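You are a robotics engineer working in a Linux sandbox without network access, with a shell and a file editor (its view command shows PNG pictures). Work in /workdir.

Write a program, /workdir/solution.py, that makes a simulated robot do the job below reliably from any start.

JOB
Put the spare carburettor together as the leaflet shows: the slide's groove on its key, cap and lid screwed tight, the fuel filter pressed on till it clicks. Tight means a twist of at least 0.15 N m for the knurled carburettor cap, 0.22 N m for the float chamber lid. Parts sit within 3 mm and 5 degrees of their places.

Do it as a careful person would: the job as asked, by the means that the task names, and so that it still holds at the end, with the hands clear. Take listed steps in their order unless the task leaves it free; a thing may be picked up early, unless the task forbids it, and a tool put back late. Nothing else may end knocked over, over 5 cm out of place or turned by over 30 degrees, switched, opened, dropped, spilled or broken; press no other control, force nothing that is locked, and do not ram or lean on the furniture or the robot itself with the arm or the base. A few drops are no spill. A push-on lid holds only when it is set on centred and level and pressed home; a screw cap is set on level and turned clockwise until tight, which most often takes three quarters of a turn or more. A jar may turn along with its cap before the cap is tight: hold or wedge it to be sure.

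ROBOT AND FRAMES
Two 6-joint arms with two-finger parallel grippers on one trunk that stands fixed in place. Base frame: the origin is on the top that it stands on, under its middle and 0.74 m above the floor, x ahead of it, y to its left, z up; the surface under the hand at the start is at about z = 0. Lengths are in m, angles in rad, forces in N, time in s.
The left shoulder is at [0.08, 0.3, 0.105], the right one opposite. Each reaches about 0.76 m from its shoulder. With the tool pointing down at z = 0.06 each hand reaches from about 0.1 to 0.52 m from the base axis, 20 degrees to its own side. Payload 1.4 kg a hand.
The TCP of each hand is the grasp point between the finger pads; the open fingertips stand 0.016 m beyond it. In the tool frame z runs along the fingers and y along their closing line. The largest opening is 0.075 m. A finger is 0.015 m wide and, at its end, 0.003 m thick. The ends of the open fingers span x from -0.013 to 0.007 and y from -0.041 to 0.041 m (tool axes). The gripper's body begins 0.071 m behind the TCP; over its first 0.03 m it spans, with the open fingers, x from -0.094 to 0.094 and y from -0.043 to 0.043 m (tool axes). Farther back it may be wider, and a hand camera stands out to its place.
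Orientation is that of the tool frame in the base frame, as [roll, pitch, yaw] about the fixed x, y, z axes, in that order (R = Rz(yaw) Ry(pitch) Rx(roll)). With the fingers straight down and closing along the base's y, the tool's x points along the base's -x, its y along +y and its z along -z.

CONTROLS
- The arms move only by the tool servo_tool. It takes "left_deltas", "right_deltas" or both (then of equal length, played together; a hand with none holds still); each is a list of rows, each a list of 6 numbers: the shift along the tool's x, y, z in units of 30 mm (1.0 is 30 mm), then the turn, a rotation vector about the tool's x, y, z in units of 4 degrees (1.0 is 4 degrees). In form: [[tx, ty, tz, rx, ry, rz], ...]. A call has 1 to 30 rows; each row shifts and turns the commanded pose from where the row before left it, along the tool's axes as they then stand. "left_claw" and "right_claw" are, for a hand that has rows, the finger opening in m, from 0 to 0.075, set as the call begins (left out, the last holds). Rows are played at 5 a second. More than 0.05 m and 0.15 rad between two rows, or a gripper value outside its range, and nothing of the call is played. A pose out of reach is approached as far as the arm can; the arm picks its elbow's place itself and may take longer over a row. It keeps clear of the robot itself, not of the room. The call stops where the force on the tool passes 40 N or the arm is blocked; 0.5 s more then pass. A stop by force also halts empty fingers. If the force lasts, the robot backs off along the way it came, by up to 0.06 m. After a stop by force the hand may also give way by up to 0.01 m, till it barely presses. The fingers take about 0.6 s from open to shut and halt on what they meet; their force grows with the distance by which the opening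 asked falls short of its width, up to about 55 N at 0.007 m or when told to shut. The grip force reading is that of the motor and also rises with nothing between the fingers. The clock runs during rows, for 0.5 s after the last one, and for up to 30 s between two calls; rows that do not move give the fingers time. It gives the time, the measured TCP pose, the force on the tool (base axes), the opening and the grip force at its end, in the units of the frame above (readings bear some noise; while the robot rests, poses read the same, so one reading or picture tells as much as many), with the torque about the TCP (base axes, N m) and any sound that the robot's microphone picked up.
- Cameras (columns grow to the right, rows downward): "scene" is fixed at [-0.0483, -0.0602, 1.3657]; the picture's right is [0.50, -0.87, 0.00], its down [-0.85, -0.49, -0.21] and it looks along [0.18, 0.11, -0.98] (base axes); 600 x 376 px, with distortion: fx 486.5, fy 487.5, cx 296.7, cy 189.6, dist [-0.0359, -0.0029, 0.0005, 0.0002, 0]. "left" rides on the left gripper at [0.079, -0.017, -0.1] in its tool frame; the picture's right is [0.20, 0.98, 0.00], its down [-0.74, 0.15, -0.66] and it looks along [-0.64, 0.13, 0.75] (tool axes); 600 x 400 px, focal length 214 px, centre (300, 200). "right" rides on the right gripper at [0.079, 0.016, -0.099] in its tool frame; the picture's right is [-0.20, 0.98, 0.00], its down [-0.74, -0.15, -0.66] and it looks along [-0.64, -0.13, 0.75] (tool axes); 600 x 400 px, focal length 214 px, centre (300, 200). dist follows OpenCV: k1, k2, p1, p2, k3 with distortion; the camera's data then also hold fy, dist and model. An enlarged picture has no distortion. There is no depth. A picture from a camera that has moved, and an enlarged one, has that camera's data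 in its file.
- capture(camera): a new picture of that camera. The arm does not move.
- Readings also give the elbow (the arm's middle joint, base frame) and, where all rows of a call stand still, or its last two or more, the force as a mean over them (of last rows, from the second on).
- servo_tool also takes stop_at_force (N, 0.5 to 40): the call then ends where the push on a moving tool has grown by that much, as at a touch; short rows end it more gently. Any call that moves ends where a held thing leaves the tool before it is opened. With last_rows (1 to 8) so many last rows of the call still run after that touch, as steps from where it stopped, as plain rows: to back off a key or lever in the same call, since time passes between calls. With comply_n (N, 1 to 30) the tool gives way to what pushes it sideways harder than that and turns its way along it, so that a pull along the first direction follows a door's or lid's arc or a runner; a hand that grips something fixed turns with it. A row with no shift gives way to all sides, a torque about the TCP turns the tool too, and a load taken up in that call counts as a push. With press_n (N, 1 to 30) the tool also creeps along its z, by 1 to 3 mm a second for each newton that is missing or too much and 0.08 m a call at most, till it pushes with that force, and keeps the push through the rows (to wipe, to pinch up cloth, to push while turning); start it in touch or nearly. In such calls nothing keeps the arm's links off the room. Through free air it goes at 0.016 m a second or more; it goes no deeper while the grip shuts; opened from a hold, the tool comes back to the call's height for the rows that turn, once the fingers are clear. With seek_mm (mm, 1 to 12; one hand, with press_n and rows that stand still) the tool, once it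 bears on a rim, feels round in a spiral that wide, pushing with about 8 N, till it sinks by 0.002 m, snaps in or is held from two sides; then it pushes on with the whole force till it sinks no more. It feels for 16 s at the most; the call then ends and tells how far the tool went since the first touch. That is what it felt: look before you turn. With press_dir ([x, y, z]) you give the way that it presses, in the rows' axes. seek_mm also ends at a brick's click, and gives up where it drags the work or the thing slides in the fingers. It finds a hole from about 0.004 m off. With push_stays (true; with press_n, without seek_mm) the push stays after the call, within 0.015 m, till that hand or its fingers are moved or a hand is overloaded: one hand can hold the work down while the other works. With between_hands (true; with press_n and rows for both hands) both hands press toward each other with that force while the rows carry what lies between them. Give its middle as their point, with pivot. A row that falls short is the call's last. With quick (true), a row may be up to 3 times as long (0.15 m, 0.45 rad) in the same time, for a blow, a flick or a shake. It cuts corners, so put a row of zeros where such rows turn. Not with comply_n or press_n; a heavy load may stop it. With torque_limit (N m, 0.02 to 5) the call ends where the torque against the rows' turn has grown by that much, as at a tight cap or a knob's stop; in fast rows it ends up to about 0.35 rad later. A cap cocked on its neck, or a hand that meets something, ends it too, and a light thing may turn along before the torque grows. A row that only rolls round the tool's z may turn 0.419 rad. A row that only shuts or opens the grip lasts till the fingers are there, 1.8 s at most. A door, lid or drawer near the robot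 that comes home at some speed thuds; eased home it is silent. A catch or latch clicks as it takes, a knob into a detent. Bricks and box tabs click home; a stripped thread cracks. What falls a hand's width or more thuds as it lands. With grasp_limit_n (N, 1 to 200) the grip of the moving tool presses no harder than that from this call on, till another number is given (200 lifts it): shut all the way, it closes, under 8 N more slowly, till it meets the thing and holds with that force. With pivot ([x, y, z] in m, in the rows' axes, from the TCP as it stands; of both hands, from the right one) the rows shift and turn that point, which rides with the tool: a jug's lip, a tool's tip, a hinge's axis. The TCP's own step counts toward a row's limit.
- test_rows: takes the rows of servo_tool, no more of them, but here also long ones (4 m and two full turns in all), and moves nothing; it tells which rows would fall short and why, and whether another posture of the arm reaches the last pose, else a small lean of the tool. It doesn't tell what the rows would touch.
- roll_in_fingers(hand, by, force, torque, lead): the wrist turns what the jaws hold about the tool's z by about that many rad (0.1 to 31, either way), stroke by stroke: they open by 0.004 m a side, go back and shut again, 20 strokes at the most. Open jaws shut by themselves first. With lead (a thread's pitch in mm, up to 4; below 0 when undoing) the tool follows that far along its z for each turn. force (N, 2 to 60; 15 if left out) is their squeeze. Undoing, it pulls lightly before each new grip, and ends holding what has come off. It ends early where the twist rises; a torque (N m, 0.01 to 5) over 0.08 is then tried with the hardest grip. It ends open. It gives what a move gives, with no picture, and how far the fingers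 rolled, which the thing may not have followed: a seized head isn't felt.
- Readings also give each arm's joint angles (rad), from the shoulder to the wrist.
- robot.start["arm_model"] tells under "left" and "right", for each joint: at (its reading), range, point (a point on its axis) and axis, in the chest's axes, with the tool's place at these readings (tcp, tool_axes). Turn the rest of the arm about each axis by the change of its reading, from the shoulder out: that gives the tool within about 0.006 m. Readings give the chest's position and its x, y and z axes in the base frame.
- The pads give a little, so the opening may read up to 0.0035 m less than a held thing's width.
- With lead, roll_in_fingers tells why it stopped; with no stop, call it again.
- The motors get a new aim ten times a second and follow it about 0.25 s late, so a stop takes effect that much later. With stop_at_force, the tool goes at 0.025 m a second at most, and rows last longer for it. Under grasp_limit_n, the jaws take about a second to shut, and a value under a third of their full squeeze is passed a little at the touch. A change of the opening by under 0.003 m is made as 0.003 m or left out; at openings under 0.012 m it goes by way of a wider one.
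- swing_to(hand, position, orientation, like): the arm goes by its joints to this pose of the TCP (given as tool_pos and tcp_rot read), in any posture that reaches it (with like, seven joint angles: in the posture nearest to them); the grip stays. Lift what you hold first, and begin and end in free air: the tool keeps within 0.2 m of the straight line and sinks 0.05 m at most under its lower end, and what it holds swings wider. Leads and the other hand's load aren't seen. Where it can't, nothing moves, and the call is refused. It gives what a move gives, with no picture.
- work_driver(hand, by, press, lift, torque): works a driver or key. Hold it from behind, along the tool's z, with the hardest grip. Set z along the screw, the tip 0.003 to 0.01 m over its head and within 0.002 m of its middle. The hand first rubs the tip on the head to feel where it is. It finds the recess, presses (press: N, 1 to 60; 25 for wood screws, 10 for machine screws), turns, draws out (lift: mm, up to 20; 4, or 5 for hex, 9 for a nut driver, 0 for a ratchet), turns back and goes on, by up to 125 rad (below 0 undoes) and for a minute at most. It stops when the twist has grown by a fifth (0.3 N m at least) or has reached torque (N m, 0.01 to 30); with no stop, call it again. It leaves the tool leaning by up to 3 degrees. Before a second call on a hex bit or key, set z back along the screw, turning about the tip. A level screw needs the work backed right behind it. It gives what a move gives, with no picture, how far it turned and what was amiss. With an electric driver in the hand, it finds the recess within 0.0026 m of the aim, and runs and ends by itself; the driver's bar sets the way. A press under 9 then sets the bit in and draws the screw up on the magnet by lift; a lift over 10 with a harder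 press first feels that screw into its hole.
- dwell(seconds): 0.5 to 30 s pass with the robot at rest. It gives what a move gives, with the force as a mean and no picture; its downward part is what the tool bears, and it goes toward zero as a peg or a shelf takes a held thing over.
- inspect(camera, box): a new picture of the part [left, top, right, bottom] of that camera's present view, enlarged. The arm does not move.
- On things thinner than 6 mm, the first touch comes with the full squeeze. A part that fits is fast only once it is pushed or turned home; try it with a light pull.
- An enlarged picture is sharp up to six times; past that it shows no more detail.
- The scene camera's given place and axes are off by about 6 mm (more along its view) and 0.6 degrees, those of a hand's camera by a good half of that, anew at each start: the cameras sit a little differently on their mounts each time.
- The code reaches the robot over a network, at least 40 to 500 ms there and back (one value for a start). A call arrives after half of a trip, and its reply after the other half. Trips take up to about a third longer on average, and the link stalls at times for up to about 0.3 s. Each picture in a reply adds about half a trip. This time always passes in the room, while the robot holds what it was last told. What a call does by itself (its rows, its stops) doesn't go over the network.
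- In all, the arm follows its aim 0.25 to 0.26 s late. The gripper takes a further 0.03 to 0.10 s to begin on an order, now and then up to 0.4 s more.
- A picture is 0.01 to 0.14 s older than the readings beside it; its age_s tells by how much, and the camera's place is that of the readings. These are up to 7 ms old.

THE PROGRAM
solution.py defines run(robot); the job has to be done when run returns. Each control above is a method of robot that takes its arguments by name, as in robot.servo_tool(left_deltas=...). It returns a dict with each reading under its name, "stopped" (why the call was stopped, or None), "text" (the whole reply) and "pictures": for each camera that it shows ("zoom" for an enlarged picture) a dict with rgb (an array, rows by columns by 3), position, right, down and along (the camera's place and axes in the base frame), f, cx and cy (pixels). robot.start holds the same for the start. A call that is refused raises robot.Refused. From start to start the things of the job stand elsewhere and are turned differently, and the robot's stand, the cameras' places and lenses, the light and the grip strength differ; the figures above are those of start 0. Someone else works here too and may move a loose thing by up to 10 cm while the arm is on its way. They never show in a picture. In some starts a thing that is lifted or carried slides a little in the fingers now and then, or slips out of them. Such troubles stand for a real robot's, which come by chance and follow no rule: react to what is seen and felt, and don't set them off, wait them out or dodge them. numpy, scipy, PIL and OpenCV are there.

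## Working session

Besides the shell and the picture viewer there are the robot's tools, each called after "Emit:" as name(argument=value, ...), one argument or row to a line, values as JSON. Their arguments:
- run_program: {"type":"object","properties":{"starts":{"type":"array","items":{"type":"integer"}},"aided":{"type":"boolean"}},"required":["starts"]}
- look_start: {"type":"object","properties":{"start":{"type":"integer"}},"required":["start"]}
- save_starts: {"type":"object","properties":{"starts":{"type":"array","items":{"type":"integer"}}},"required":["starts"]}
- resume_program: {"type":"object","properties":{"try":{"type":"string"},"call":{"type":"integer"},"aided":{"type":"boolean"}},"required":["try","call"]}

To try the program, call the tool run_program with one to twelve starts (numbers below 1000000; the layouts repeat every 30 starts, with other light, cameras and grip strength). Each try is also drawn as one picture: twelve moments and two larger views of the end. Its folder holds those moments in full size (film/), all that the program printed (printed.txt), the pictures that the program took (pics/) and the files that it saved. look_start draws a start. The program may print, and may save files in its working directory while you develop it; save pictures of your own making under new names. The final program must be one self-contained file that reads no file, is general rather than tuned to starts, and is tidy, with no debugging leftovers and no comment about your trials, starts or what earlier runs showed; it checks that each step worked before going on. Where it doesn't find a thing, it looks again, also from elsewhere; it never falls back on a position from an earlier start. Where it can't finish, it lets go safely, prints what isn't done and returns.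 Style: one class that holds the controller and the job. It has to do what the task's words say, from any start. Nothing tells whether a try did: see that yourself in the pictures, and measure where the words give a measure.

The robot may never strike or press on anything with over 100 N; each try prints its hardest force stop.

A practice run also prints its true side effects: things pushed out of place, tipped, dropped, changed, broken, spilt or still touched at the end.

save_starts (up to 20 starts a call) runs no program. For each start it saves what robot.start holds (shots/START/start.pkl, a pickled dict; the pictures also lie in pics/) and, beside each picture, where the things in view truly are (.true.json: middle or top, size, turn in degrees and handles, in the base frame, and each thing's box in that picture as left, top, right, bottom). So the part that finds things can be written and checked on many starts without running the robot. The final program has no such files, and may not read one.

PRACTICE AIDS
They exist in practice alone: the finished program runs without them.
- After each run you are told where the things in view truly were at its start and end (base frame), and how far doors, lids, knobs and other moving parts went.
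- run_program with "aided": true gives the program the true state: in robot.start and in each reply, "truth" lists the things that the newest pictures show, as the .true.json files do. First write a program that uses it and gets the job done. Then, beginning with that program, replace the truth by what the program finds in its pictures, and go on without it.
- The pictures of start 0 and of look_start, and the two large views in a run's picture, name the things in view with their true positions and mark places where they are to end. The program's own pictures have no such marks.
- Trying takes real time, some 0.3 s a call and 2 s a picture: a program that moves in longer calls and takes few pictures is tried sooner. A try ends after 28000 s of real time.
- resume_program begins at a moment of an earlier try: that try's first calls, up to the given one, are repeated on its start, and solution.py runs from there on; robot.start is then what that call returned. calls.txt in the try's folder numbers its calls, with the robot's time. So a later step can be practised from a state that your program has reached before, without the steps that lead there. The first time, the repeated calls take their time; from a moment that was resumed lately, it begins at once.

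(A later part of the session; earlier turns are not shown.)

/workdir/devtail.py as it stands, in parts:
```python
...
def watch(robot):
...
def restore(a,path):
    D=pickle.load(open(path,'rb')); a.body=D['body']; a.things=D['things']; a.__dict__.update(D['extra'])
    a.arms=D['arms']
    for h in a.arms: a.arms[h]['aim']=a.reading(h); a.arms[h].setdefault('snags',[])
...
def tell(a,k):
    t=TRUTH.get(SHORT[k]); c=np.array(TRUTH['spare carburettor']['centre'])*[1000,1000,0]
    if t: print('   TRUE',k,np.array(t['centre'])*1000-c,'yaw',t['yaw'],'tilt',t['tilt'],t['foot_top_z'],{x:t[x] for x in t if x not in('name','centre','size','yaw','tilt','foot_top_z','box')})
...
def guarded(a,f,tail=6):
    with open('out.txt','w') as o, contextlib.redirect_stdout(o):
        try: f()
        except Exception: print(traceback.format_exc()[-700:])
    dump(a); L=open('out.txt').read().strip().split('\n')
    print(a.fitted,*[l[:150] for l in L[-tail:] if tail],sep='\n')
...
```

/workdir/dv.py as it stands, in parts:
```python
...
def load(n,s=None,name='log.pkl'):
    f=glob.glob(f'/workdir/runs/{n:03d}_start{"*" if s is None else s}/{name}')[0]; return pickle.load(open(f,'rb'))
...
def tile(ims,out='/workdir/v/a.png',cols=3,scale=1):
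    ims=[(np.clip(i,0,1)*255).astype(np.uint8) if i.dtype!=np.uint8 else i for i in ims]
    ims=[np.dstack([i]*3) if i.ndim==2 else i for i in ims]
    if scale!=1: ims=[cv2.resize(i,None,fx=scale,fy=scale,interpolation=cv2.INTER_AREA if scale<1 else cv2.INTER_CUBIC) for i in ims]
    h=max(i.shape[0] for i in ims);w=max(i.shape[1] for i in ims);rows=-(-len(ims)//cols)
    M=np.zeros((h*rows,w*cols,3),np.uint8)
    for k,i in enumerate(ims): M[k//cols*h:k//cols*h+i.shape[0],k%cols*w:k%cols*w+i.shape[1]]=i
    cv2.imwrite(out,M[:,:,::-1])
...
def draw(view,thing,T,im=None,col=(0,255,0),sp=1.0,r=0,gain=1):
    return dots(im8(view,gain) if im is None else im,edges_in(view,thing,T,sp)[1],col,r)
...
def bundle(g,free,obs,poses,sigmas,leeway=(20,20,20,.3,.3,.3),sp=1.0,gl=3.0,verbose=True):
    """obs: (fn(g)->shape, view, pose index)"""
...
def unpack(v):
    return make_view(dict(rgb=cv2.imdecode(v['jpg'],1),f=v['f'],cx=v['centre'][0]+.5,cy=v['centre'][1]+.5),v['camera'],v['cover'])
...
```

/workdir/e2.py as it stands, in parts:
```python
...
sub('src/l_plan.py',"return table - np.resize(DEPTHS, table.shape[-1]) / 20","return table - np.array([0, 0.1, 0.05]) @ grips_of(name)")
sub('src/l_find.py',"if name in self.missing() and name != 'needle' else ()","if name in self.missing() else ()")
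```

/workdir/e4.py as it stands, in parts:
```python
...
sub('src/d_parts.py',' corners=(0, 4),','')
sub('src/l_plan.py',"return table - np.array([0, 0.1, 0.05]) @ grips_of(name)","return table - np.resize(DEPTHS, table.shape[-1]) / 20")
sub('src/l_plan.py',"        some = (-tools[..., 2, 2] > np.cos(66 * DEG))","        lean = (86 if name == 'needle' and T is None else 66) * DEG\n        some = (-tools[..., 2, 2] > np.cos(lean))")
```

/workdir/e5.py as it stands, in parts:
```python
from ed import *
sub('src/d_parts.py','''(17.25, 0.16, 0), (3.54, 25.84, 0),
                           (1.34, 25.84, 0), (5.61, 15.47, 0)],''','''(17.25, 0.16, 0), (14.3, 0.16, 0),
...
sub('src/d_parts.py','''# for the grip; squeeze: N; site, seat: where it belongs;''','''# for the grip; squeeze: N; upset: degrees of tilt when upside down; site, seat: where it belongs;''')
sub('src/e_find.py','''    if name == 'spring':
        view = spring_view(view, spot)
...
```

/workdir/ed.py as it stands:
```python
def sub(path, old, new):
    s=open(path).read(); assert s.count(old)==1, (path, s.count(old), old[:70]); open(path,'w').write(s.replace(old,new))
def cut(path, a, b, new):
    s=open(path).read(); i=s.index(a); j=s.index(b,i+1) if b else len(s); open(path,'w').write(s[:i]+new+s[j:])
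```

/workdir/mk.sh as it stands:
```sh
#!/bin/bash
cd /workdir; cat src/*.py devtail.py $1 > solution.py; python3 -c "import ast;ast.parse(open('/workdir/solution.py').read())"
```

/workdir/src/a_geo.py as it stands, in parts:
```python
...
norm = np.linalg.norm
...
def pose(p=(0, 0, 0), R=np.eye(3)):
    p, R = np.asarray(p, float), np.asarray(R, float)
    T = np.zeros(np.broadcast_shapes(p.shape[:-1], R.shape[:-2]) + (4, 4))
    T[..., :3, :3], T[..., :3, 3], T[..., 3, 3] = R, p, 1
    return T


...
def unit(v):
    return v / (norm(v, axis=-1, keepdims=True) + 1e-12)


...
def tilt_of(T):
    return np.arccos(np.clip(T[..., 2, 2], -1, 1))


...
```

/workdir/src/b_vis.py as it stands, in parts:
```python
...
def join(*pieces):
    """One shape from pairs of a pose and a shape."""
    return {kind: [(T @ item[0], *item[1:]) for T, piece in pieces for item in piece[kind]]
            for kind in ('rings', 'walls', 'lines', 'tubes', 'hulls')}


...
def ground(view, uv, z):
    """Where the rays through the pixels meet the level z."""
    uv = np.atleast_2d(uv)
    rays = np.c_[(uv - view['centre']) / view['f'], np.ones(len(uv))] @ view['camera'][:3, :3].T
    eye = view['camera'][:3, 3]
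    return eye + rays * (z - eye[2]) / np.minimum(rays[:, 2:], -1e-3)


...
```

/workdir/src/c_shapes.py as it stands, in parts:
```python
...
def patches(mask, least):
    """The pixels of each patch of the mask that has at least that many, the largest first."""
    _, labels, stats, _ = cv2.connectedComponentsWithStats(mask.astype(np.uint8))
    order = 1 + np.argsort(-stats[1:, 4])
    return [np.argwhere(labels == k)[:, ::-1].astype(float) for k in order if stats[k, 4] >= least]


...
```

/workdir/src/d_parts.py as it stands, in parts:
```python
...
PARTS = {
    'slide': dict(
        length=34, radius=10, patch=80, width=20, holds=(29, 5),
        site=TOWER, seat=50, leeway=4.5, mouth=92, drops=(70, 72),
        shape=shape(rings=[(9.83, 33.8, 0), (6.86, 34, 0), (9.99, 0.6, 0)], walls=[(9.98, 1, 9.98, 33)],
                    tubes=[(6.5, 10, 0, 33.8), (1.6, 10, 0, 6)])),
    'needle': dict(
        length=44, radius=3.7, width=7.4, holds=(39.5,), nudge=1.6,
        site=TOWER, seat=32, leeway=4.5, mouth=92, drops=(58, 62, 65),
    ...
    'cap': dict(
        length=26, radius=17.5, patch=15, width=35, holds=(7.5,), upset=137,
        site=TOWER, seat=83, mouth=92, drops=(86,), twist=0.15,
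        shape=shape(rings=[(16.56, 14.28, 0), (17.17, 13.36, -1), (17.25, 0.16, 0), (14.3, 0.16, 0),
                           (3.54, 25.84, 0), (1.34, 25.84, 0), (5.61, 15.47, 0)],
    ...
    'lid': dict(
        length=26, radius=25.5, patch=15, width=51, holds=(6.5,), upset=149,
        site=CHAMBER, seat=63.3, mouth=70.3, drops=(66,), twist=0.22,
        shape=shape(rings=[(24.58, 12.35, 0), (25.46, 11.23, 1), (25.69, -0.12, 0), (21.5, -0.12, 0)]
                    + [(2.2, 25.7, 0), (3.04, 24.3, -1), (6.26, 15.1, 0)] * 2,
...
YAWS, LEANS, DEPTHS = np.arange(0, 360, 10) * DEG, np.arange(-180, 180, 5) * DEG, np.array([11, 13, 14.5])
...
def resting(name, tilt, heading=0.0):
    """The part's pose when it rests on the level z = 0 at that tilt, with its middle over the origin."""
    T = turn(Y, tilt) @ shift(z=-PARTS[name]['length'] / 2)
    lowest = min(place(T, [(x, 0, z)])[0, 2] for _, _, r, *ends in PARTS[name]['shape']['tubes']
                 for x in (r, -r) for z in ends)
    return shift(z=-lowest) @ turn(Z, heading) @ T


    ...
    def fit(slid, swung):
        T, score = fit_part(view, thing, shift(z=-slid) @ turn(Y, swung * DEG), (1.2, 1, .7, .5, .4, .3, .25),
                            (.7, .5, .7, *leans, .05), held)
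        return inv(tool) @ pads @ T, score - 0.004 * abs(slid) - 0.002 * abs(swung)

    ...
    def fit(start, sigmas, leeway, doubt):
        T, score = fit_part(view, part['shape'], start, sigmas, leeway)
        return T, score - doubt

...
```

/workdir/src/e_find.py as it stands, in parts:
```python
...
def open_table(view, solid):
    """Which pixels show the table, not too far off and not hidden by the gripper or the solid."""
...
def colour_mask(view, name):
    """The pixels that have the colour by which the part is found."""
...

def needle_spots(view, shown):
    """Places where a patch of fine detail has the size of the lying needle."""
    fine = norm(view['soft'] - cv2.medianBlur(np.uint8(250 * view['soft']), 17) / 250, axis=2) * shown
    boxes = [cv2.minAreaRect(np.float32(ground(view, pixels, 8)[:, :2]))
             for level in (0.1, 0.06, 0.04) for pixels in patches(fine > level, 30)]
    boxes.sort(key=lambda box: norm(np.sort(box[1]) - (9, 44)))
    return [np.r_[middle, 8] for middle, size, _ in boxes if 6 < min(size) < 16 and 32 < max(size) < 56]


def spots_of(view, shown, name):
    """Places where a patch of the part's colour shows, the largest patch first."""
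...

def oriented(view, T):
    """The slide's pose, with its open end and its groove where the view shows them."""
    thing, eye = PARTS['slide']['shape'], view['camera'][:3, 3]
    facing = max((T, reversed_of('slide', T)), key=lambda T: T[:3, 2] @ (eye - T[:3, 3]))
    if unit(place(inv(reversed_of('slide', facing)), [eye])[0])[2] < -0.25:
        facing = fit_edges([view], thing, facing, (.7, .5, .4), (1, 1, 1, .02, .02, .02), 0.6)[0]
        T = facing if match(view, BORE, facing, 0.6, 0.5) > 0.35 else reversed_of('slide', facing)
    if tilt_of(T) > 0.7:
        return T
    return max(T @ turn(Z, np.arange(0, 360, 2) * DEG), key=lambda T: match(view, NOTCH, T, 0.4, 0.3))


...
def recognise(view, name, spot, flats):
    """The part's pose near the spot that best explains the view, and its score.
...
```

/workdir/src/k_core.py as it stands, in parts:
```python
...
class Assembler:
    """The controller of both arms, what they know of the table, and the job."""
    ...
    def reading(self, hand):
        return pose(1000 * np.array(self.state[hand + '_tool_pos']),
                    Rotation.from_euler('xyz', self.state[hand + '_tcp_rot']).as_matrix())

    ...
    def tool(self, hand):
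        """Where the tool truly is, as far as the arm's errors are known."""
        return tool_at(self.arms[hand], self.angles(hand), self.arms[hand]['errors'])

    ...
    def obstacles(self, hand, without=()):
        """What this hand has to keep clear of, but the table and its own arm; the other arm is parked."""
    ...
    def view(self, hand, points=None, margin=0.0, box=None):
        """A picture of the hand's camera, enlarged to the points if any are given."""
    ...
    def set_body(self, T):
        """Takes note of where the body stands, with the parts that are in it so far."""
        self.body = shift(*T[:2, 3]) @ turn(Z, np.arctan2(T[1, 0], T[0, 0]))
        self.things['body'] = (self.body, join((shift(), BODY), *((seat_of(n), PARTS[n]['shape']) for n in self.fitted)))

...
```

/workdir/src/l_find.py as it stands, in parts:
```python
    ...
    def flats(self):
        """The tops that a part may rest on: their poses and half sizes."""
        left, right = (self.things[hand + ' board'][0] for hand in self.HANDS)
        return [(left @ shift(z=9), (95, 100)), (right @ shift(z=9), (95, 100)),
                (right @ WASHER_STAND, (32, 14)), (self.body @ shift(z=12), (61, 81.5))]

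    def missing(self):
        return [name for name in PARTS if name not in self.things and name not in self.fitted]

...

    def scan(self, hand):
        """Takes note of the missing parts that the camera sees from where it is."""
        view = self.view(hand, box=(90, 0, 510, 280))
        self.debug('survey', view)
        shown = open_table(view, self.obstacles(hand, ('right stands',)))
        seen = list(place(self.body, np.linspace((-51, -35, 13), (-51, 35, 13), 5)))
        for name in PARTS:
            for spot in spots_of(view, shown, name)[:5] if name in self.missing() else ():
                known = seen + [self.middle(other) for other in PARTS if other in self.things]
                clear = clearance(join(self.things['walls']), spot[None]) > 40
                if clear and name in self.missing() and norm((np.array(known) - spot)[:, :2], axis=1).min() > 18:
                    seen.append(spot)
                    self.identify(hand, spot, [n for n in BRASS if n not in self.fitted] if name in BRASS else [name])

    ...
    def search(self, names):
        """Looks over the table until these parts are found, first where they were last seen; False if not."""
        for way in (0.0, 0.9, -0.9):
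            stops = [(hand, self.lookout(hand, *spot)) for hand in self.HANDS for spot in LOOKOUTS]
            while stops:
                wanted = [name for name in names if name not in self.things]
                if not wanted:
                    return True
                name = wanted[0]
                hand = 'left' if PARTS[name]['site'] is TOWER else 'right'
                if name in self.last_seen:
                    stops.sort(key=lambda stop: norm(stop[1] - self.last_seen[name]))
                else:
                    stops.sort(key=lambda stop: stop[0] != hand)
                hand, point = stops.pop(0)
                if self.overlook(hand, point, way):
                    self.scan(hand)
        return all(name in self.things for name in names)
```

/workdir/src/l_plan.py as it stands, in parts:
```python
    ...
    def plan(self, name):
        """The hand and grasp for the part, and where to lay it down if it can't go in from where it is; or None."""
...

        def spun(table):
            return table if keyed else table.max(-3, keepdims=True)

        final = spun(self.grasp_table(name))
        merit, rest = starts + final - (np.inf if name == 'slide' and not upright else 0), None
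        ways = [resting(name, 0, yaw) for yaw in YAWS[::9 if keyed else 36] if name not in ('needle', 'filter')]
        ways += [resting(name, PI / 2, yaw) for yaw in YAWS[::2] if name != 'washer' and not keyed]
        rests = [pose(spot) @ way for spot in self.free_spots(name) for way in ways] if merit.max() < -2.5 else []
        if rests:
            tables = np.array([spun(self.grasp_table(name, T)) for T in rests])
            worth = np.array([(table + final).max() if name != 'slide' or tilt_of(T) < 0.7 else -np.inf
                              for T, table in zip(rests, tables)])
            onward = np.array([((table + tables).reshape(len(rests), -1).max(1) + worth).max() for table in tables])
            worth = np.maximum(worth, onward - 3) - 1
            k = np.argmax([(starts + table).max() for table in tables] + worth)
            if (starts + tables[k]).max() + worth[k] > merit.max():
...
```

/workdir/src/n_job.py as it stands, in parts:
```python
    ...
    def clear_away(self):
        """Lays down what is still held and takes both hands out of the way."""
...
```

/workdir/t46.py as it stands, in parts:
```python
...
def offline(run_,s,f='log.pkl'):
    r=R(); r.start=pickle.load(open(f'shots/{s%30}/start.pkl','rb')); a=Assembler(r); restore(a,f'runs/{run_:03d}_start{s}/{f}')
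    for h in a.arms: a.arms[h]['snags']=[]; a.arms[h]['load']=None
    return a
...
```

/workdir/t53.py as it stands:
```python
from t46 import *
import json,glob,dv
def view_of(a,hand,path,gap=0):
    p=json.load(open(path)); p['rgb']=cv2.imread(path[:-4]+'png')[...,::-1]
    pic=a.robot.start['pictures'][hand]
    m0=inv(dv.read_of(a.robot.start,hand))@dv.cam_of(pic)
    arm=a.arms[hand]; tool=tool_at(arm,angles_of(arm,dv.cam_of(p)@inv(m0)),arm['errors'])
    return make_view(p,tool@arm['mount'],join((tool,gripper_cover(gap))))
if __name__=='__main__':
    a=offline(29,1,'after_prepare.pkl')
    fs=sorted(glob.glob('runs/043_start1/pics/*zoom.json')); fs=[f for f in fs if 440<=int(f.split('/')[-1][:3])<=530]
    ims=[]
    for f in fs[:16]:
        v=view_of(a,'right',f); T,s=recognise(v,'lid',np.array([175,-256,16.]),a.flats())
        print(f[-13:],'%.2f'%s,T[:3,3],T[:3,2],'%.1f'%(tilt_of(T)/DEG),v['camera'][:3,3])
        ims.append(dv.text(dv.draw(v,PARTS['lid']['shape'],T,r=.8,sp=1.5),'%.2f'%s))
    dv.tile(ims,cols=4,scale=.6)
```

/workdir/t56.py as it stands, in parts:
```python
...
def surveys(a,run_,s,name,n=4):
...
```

```bash
cd /workdir && cat > e6.py <<'E'
from ed import *
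cut('src/e_find.py','def needle_spots','def oriented','''def outline_spots(view, shown, name):
    """Places where a patch that stands out from its ground has about the part's size, the likeliest first."""
    part = PARTS[name]
    around = cv2.medianBlur(np.uint8(250 * view['soft']), 17 if name == 'needle' else 41) / 250
    contrast = norm(view['soft'] - around, axis=2) * shown
    boxes = [cv2.minAreaRect(np.float32(ground(view, pixels, 10)[:, :2]))
             for level in (0.1, 0.06, 0.04) for pixels in patches(contrast > level, 30)]
    misses = [norm(np.log((np.sort(size) + 0.1) / part['outline'])) for _, size, _ in boxes]
    return [np.r_[boxes[k][0], 10] for k in np.argsort(misses) if misses[k] < 0.5]


def colour_spots(view, shown, name):
    """Places where a patch of the part's colour shows, the largest patch first."""
    mask = cv2.morphologyEx(np.uint8(colour_mask(view, name) & shown), cv2.MORPH_CLOSE, np.ones((5, 5)))
    spots = []
    for pixels in patches(mask, 12):
        middle = ground(view, (pixels.min(0) + pixels.max(0)) / 2, 15)[0]
        size = view['f'] / norm(middle - view['camera'][:3, 3])
        if len(pixels) > PARTS[name]['patch'] * size ** 2 and np.ptp(pixels, axis=0).max() < 100 * size:
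            spots.append(middle)
    return spots


''')
sub('src/d_parts.py','radius=3.7, width=7.4','radius=3.7, outline=(10, 44), width=7.4')
sub('src/d_parts.py','radius=17.5, patch=15,','radius=17.5, patch=15, outline=(34, 38),')
sub('src/d_parts.py','radius=25.5, patch=15,','radius=25.5, patch=15, outline=(50, 55),')
sub('src/l_find.py','''    def scan(self, hand):
        """Takes note of the missing parts that the camera sees from where it is."""''','''    def scan(self, hand, thorough):
        """Takes note of the missing parts that the camera sees from where it is; thorough: not by colour alone."""''')
sub('src/l_find.py','''        for name in PARTS:
            for spot in spots_of(view, shown, name)[:5] if name in self.missing() else ():
''','''        for name in self.missing():
            spots = colour_spots(view, shown, name)[:5] if 'patch' in PARTS[name] else []
            if thorough and 'outline' in PARTS[name]:
                spots += outline_spots(view, shown, name)[:6]
            for spot in spots:
''')
sub('src/l_find.py','self.scan(hand)','self.scan(hand, way != 0 or name in self.last_seen)')
sub('src/l_plan.py','''        rests = [pose(spot)''','''        ways += [resting(name, tilt_of(T), yaw) for yaw in YAWS[::3] if 'upset' in PARTS[name] and tilt_of(T) > 2]
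        rests = [pose(spot)''')
E
python3 e6.py; ./mk.sh x9.py; cat > t61.py <<'E'
from t56 import *
def mark(a,v,n,P):
    shown=open_table(v,a.obstacles('left',('right stands',))); sp=outline_spots(v,shown,n)
    known=np.array([a.middle(o) for o in PARTS if o in a.things])
    return ''.join('*' if norm((p-P)[:2])<18 else 'k' if norm((known-p)[:,:2],axis=1).min()<18 else '?' for p in sp) or '-'
for s,n in ((6,'cap'),(12,'lid')):
    a=offline(29,s,'after_prepare.pkl'); P,V=pickle.load(open(f'v/upside_{n}.pkl','rb')); a.things.pop(n)
    print(n,*[mark(a,v,n,P) for v in V])
T,sc=recognise(V[0],'lid',P,a.flats())
for m in list(PARTS)[:6]: a.fitted.append(m); a.things.pop(m)
a.set_body(a.body)
for _ in range(4):
    a.things['lid']=(T,PARTS['lid']['shape']); t=time.time(); p=a.plan('lid'); print(time.time()-t)
    if not p or p[2] is None: break
    T=p[2]
for s in (1,6,11,12,16):
    a=offline(29,s,'after_prepare.pkl'); P,yaw,V=surveys(a,43,s,'needle'); del a.things['needle']; print(s,*[mark(a,v,'needle',P) for v in V])
E
python3 t61.py
```

```text
cap *?**?? ***??? ?*** *????*??* ?**? kkkk?*?** *??? k??*?*?* ?*??? kk** ** ? ?k?k??kk?*?*? **?
lid - - - - - - - ?? * - ?? ? ?? ???
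    0 #0 plan lid right [180. 160.] 0 -5.61 -0.11 (array([323.24, -65.62,  23.63]), array([-0.25,  0.43, -0.87]))
24.817883014678955
    0 #0 plan lid left [180. 130.] 0 -2.72 0.01 (array([322.26, 152.8 ,  25.43]), array([-0.17, -0.98,  0.  ]))
24.877442598342896
    0 #0 plan lid right [180.  40.] 2 -1.45 -0.74 None
1.6352300643920898
1 ?**?*? ?*??????
6 **?*????? ??*???*????? *?*???
11 *?**????? **?*?????? *????
12 *??*?? **????
16 ??
```

```bash
cd /workdir && cat > t62.py <<'E'
from t56 import *
def sp2(view, shown, name,k,op):
    part = PARTS[name]; size=view['f']/view['camera'][2,3]/1.3*part['outline'][0]
    around = cv2.medianBlur(np.uint8(250 * view['soft']), int(k*size)|1) / 250
    contrast = np.float32(norm(view['soft'] - around, axis=2) * shown)
    if op: contrast=cv2.morphologyEx(cv2.blur(contrast,(5,5)),cv2.MORPH_OPEN,cv2.getStructuringElement(cv2.MORPH_ELLIPSE,(int(op*size)|1,)*2))
    boxes = [cv2.minAreaRect(np.float32(ground(view, pixels, 10)[:, :2])) for level in (0.1, 0.06, 0.04) for pixels in patches(contrast > level, 30)]
    misses = [norm(np.log((np.sort(size) + 0.1) / part['outline'])) for _, size, _ in boxes]
    return [np.r_[boxes[k][0], 10] for k in np.argsort(misses) if misses[k] < 0.5]
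for s,n in ((6,'cap'),(12,'lid')):
    a=offline(29,s,'after_prepare.pkl'); P,V=pickle.load(open(f'v/upside_{n}.pkl','rb')); a.things.pop(n)
    known=np.array([a.middle(o) for o in PARTS if o in a.things])
    for k,op in ((1.6,.3),(2.2,0),(2.2,.3),(2.2,.5),(3,.5)):
        print(n,k,op,*[''.join('*' if norm((p-P)[:2])<20 else 'k' if norm((known-p)[:,:2],axis=1).min()<18 else '?' for p in sp2(v,open_table(v,a.obstacles('left',('right stands',))),n,k,op))[:6] or '-' for v in V[:12]])
E
python3 t62.py
```

```text
cap 1.6 0.3 *?**? **?*?? *** ?**??* ???*?* ???k?? ?*???? k?*??* *????? ?????* ?* ??
cap 2.2 0 *?*??? **??? ?***? ?*???* ?*??*? kk?kkk *???? k*k*?? ?*?? ??kk* ??* ??????
cap 2.2 0.3 ***?? *?*??* *?** **?*? ????*? ?????? *????? k???*? ?*? ???* ?????? ??????
cap 2.2 0.5 *?*?*? ?*?*?? **?*?? *?*?*? ?*???* ?????* ?*???* k??*?? ???*?? ???* ??? ??????
cap 3 0.5 *?**?? ??*?*? *?*?*? ?**?*? ??*??* ?????* ????*? kk???? ??* ??? ?????? ??????
lid 1.6 0.3 - - ???? - ??? - ???? ??? ?????? ?? ???? ?????
lid 2.2 0 - - ?? - - - ???? ?*? ?*???? ?? ????? ????
lid 2.2 0.3 - - ?????* - ??? - ???? *???? ????*? ? ???? ??????
lid 2.2 0.5 - - ????? - ???? - ?????? ?????? ?*???? ?????? ????? ??????
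lid 3 0.5 - - ???? - ?? ? ???? ?????? ?????? ???? ?????? ??????
```

```bash
cd /workdir && grep -A4 "DROPPED cap" runs/043_start6/out.txt | cut -c1-120; grep -A4 "DROPPED lid" runs/043_start12/out.txt | cut -c1-120; grep -n capture runs/043_start6/calls.txt | head; grep -n capture runs/043_start12/calls.txt | tail -4
cat > x14.py <<'E'
def run(robot):
    s=S; st=pickle.load(open(f'/workdir/shots/{s}/start.pkl','rb')); w=watch(robot); now=w.start; w.start=st
    a=Assembler(w); a.state=now; restore(a,f'/workdir/runs/029_start{s}/after_prepare.pkl')
    for h in a.HANDS: a.arms[h]['aim']=a.reading(h)
    for n in FITTED: a.things.pop(n); a.fitted.append(n)
    a.set_body(a.body); a.things.pop(NAME); a.active=HAND; a.last_seen[NAME]=a.tool(HAND)[:3,3]; BUDGET[0]=450
    def f():
        try: a.fit(NAME)
        except Trouble as e: print('TROUBLE',e)
        tell(a,NAME); a.clear_away()
    guarded(a,f,3)
E
cp x14.py x14a.py; echo "S,NAME,HAND,FITTED=6,'cap','left',['needle']" >> x14a.py; cp x14.py x14b.py; echo "S,NAME,HAND,FITTED=12,'lid','right',['needle','cap','float','washer']" >> x14b.py; ./mk.sh x14a.py
```

```text
DROPPED cap [106.05 210.6  137.25]
   TRUE cap [117. -40.  12.] yaw -117.0 tilt 137 [-0.014, 0.038] {}
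  138 #54 NO WAY
  138 #54 LOST cap 0.00 44.60
  145 #56 body 0.64 [ 0.09  1.07  0.4  -0.02 -0.05 -0.08]
DROPPED lid [  63.03 -299.1   138.68]
   TRUE lid [  36. -345.   21.] yaw -28.0 tilt 149 [-0.005, 0.048] {}
 1100 #475 NO WAY
 1100 #475 LOST lid 0.00 39.70
 1106 #477 body 0.56 [-0.38 -0.11  0.45 -0.05 -0.07  0.14]
17:17 42.7 s capture
18:18 43.3 s capture
53:53 138.4 s capture
54:54 139.0 s capture
240:240 668.4 s capture
241:241 669.0 s capture
348:348 955.6 s capture
349:349 956.2 s capture
376:376 1024.8 s capture
377:377 1025.4 s capture
371:371 847.3 s capture
372:372 847.5 s capture
474:474 1100.5 s capture
475:475 1100.7 s capture
```

Emit:
resume_program(
  try="043_start6",
  call=54,
  aided=true,
)

```text
start 6: the program ran to its end; ended at 666 s after 228 calls; force stops 0; side effects: none; picture: runs/045_start6/film.png
truly, at the start (base frame, m): spare carburettor middle [0.285, 0.027, 0.046], turned -90.0 degrees; throttle slide middle [0.325, 0.398, 0.026], turned 42.0 degrees; jet needle middle [0.364, 0.303, 0.033], turned -87.0 degrees; slide spring middle [0.349, 0.341, 0.022], turned 41.0 degrees; brass float middle [0.266, -0.381, 0.018], turned 174.0 degrees; red fibre washer middle [0.3, -0.283, 0.018], turned -90.0 degrees; knurled carburettor cap middle [0.405, 0.32, 0.022], turned -109.0 degrees; float chamber lid middle [0.391, -0.229, 0.022], turned -105.0 degrees; fuel filter middle [0.22, -0.278, 0.01], turned 101.0 degrees; float parts board middle [0.345, -0.238, 0.01], turned -90.0 degrees; slide parts board middle [0.322, 0.346, 0.023], turned -87.0 degrees; carburettor leaflet middle [0.586, -0.101, 0.133], turned -94.0 degrees
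truly, at the end (base frame, m): spare carburettor middle [0.285, 0.027, 0.046], turned -90.0 degrees; throttle slide middle [0.325, 0.398, 0.026], turned 42.0 degrees; jet needle middle [0.331, 0.166, 0.004], turned -101.0 degrees; slide spring middle [0.349, 0.341, 0.022], turned 41.0 degrees; brass float middle [0.266, -0.381, 0.018], turned 174.0 degrees; red fibre washer middle [0.3, -0.283, 0.018], turned -90.0 degrees; knurled carburettor cap middle [0.285, 0.057, 0.096], turned -156.0 degrees; float chamber lid middle [0.391, -0.229, 0.022], turned -105.0 degrees; fuel filter middle [0.22, -0.278, 0.01], turned 101.0 degrees; slide parts board middle [0.322, 0.346, 0.023], turned -87.0 degrees; float parts board middle [0.345, -0.238, 0.01], turned -90.0 degrees; carburettor leaflet middle [0.586, -0.101, 0.133], turned -94.0 degrees
['needle', 'cap']
   tighten 653 left tool [ -0.96  33.75 102.25] lag [ 0.26 -0.23  0.32] F [1.2, -3.3, 0.7] [1.79, -4.1, 2.08] T [-0.03, -0.12, 0.38] gap 33.8 57.9 []
  655 #225 turned 1077.18 83.01 True 0.04
   TRUE cap [ 0. 30. 96.] yaw -156.0 tilt 0 [0.083, 0.109] {}
```

```bash
cd /workdir; grep -v -E " (settle|steer|body|sunk)|stroke|tighten" runs/045_start6/out.txt | cut -c1-150 | head -32; ./mk.sh x14b.py
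```

```text
  143 #2 survey
  147 #4 survey
  147 #5 spot 0.43 cap [343.49  87.78  10.  ] 90.33
  155 #7 survey
  155 #8 spot 0.00 None [301.69  89.79  10.  ] False
  155 #9 spot 0.47 cap [407.41   4.44  10.  ] 132.58
  175 #13 spot 0.44 cap [402.22   2.37  13.71] 137.04
  175 #13 plan cap right [180.  95.] 0 -1.92 -0.31 (array([153.5 , -48.74,  17.09]), array([ 0.5 , -0.87,  0.  ]))
  211 #17 lying cap 0.57 [ 0.64 -0.34 -1.05  0.28  0.04  0.26]
  217 #21 lying cap 0.59 [-0.3  -0.37 -0.48 -0.24 -0.14 -0.22]
  225 #25 grip 33.80 58.10
  228 #27 held cap 0.53 [-0.05 -0.03 -0.01] [-0.06 -0.09  0.06] 33.80 58.30
  240 #30 held cap 0.50 [-0.03  0.05  0.17] [ 0.02 -0.07  0.02] 33.90 58.30
  263 #39 spot 0.56 cap [159.8  -59.7   17.32] 91.42
  263 #39 plan cap right [180.  45.] 0 -0.97 -0.39 None
  276 #43 lying cap 0.60 [ 0.75  0.42 -1.16 -0.54  2.72 -0.04]
  290 #48 spot 0.34 cap [160.38 -59.53  17.21] 89.63
  309 #53 survey
  309 #54 spot 0.53 cap [162.14 -57.8   10.  ] 93.56
  327 #58 spot 0.59 cap [161.21 -60.06  16.25] 94.22
  327 #58 plan cap right [180.  65.] 0 -1.02 -0.09 None
  339 #61 lying cap 0.69 [ 0.6   2.12 -0.87 -0.39 -0.06 -0.03]
  345 #65 lying cap 0.66 [-0.27 -0.15  0.11  0.12 -0.12  0.01]
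  350 #67 grip 33.80 58.00
  353 #69 held cap 0.74 [0.03 0.05 0.07] [-0.5  -0.08 -0.6 ] 33.80 58.00
  353 #69 seat ease -0.27 86
  363 #73 held cap 0.69 [ 0.05 -0.15  0.22] [ 0.08 -0.06 -0.17] 33.80 58.00
  369 #78 held cap 0.68 [-0.01  0.05 -0.04] [-0.02  0.01  0.05] 33.80 57.70
  385 #88 blocked 1.50 [0.48 0.08 3.39] [ 0.06 -0.41  0.  ] [-0.14  0.93  1.63  1.14 -0.47  0.73  2.05  3.39]
  385 #89 held cap 0.67 [-0.   -0.04 -0.01] [ 0.02  0.   -0.05] 33.80 58.10
  385 #89 inserted 4.93 86 False False
  388 #92 held cap 0.69 [0.   0.   0.02] [-0.01 -0.01  0.02] 33.80 57.80
```

Emit:
resume_program(
  try="043_start12",
  call=475,
  aided=true,
)

```text
start 12: the program ran to its end; ended at 1781 s after 269 calls; force stops 0; side effects: none; picture: runs/046_start12/film.png
truly, at the start (base frame, m): spare carburettor middle [0.185, 0.027, 0.046], turned -90.0 degrees; throttle slide middle [0.194, 0.337, 0.026], turned -42.0 degrees; slide spring middle [0.376, 0.296, 0.013], turned -67.0 degrees; brass float middle [0.337, -0.165, 0.027], turned 125.0 degrees; red fibre washer middle [0.2, -0.283, 0.018], turned -90.0 degrees; knurled carburettor cap middle [0.288, 0.228, 0.022], turned -94.0 degrees; float chamber lid middle [0.153, -0.393, 0.013], turned -30.0 degrees; fuel filter middle [0.209, -0.175, 0.019], turned -62.0 degrees; float parts board middle [0.245, -0.238, 0.01], turned -90.0 degrees; slide parts board middle [0.22, 0.312, 0.023], turned -90.0 degrees; carburettor leaflet middle [0.488, -0.037, 0.133], turned -90.0 degrees
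truly, at the end (base frame, m): spare carburettor middle [0.185, 0.027, 0.046], turned -90.0 degrees; throttle slide middle [0.194, 0.337, 0.026], turned -42.0 degrees; slide spring middle [0.376, 0.296, 0.013], turned -67.0 degrees; red fibre washer middle [0.185, -0.005, 0.063], turned -15.0 degrees; knurled carburettor cap middle [0.185, 0.057, 0.096], turned 143.0 degrees; float chamber lid middle [0.185, -0.005, 0.077], turned 119.0 degrees; fuel filter middle [0.209, -0.177, 0.019], turned -78.0 degrees; slide parts board middle [0.221, 0.313, 0.023], turned -90.0 degrees; float parts board middle [0.245, -0.238, 0.01], turned -90.0 degrees; carburettor leaflet middle [0.488, -0.037, 0.133], turned -90.0 degrees
['needle', 'cap', 'float', 'washer', 'lid']
   tighten 1769 left tool [ -1.25 -33.16  83.07] lag [ 2.81  1.75 -0.2 ] F [-0.8, 0.4, -0.2] [-0.05, -1.11, 1.88] T [0.02, 0.04, 0.6] gap 49.5 51.4 []
 1771 #266 turned 1078.85 63.30 True 0.05
   TRUE lid [  0. -32.  77.] yaw 119.0 tilt 0 [0.063, 0.09] {}
```

```bash
cd /workdir && grep -E " (spot|plan|grip|LOST|NO)|!" runs/046_start12/out.txt | cut -c1-130 | head -40; cat > t63.py <<'E'
from dv import *
for f in sorted(glob.glob('runs/0[234]*_start*/log.pkl')):
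    try: D=pickle.load(open(f,'rb'))
    except Exception: continue
    L=D['log']; s=int(f.split('start')[1].split('/')[0])%30
    if not L or s>19: continue
    try: T0={t['name']:t for t in json.load(open(glob.glob(f'shots/{s}/pics/*scene.true.json')[0]))}
    except Exception as e: print(e); break
    o=[]
    for n in('spare carburettor','slide parts board','float parts board','carburettor leaflet'):
        P=np.array([e['truth'][n]['centre'][:2] for e in L if n in e['truth']]+[D['truth'][n]['centre'][:2]]*(n in D['truth'])).reshape(-1,2)
        if len(P) and np.ptp(P,axis=0).max()>.0025: o.append((n,np.ptp(P,axis=0)*1000))
    if o: print(f,o)
E
python3 t63.py
```

```text
 1103 #3 spot 0.00 None [ 214.58 -301.72   10.  ] False
 1113 #8 spot 0.17 lid [279.94 228.06  10.  ] 23.63
 1113 #9 spot 0.00 None [169.79 204.34  10.  ] False
 1113 #10 spot 0.00 None [210.5  -15.35  10.  ] False
 1171 #29 spot 0.30 lid [203.91  75.68  15.  ] 91.69
 1205 #39 spot 0.45 lid [ 229.91 -319.36   15.  ] 150.19
 1216 #44 spot 0.00 None [190.61  59.07  10.  ] False
 1216 #45 spot 0.19 lid [382.7  139.01  10.  ] 149.35
 1251 #61 spot 0.00 None [ 212.31 -298.29   10.  ] False
 1251 #62 spot 0.00 None [205.21 -14.92  10.  ] False
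 1279 #72 spot 0.17 lid [ 62.63 203.09  10.  ] 149.23
 1279 #73 spot 0.00 None [209.94 -11.99  10.  ] False
 1279 #74 spot 0.16 lid [110.53 238.39  10.  ] 151.04
 1319 #88 spot 0.00 None [ 226.62 -323.55   15.  ] False
 1319 #89 spot 0.00 None [246.94  12.7   10.  ] False
 1319 #90 spot 0.00 None [ 180.2  -148.68   10.  ] False
 1341 #96 spot 0.00 None [216.16 292.34  10.  ] False
 1341 #97 spot 0.00 None [229.1  371.99  10.  ] False
 1359 #102 spot 0.15 lid [386.88 147.67  10.  ] 91.54
 1370 #107 spot 0.00 None [204.56  63.59  15.  ] False
 1405 #123 spot 0.00 None [ 222.7  -305.85   10.  ] False
 1416 #128 spot 0.52 lid [ 225.42 -316.     15.  ] 149.88
 1424 #130 spot 0.52 lid [ 232.2  -321.69   20.38] 150.39
 1424 #130 plan lid right [180. 160.] 0 -5.65 -0.12 (array([323.21, -65.56,  23.69]), array([-0.25,  0.43, -0.87]))
 1464 #141 grip 49.10 52.10
 1500 #154 spot 0.49 lid [318.67 -60.35  12.42] 150.17
 1500 #154 plan lid left [180. 130.] 0 -2.66 0.07 (array([322.26, 152.8 ,  25.43]), array([-0.17, -0.98,  0.  ]))
 1552 #167 grip 49.00 51.90
 1582 #181 spot 0.50 lid [319.34 137.89  28.84] 90.25
 1582 #181 plan lid right [180.  40.] 2 -1.45 -0.74 None
 1611 #194 grip 49.10 51.60
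   ! servo_tool stopped in row 15 (left hand): the torque grew by the amount asked; the commanded pose is now the measured one []
string indices must be integers, not 'str'
```

```bash
cd /workdir && sed -i '/T0={t/,+1d' t63.py && python3 t63.py; cat > t64.py <<'E'
from dv import *
ims=[]
for run_,s,n in((45,6,'cap'),(46,12,'lid')):
    L=[e for e in load(run_,s)['log'] if e['T'] is not None and (e['tag'] in('lying '+n,'held '+n) or e['tag']=='spot' and e['rest'][0]>.43) and e['T'][:3,2]@unit(e['view']['camera'][:3,3]-e['T'][:3,3])<-.3]
    print(n,len(L),[round(e['rest'][0],2) for e in L]); base=PARTS[n]['shape']; r0=14.3 if n=='cap' else 21.5
    def fn(g):
        m=dict(base); m['rings']=[(x[0],g['ri'] if x[1]==r0 else g['ro'] if abs(x[2])<.2 else x[1],g['z'] if abs(x[2])<.2 else x[2],x[3]) for x in base['rings']]; return m
    poses=[e['T'].copy() for e in L]
    g=bundle(dict(ri=r0,ro=17.25 if n=='cap' else 25.69,z=0.),['ri','ro'],[(fn,unpack(e['view']),k) for k,e in enumerate(L)],poses,(1,.7,.5,.4,.3),(2,2,.5,.05,.05,.05))
    ims+=[draw(unpack(e['view']),fn(g),T,r=.8,sp=1.5,gain=1.5) for e,T in list(zip(L,poses))[-3:]]
tile(ims,cols=3,scale=.8)
E
python3 t64.py
```

```text
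runs/022_start4/log.pkl [('spare carburettor', array([21.,  8.]))]
runs/026_start6/log.pkl [('spare carburettor', array([ 7., 14.]))]
runs/032_start37/log.pkl [('spare carburettor', array([ 47., 104.])), ('float parts board', array([ 8., 35.]))]
cap 3 [np.float64(0.47), np.float64(0.44), np.float64(0.53)]
score 0.47 ri=14.02(0.05) ro=17.34(0.04)
lid 7 [np.float64(0.52), np.float64(0.52), np.float64(0.51), np.float64(0.53), np.float64(0.48), np.float64(0.41), np.float64(0.49)]
score 0.49 ri=21.63(0.02) ro=25.60(0.03)
```

View /workdir/v/a.png

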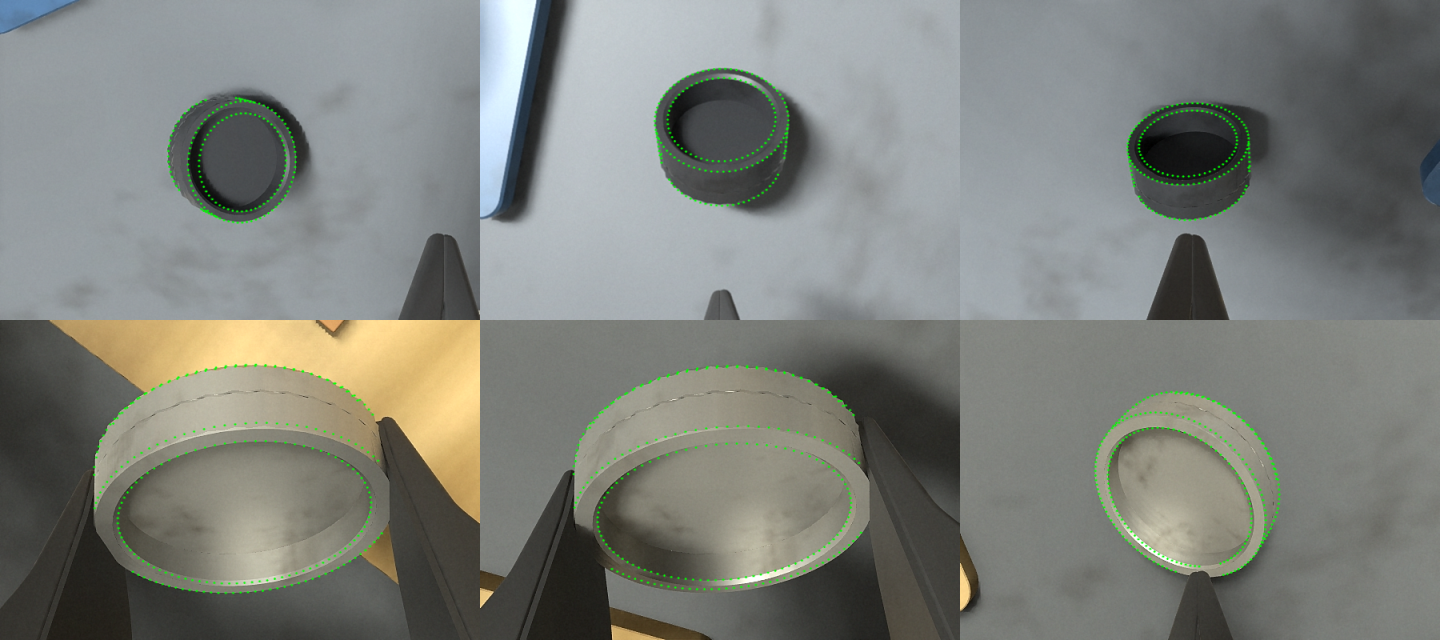

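```bash
cd /workdir && sed -i 's/(14.3, 0.16, 0)/(14, 0.16, 0)/; s/(21.5, -0.12, 0)/(21.6, -0.12, 0)/' src/d_parts.py && sed -i "s/^SEED=.*/SEED=5; LIMIT=dict(needle=350)/; s/^DROP=DO=.*/DROP=('needle',); DO=('slide','needle')/" x12.py && ./mk.sh x12.py
```

```text
(no output)
```

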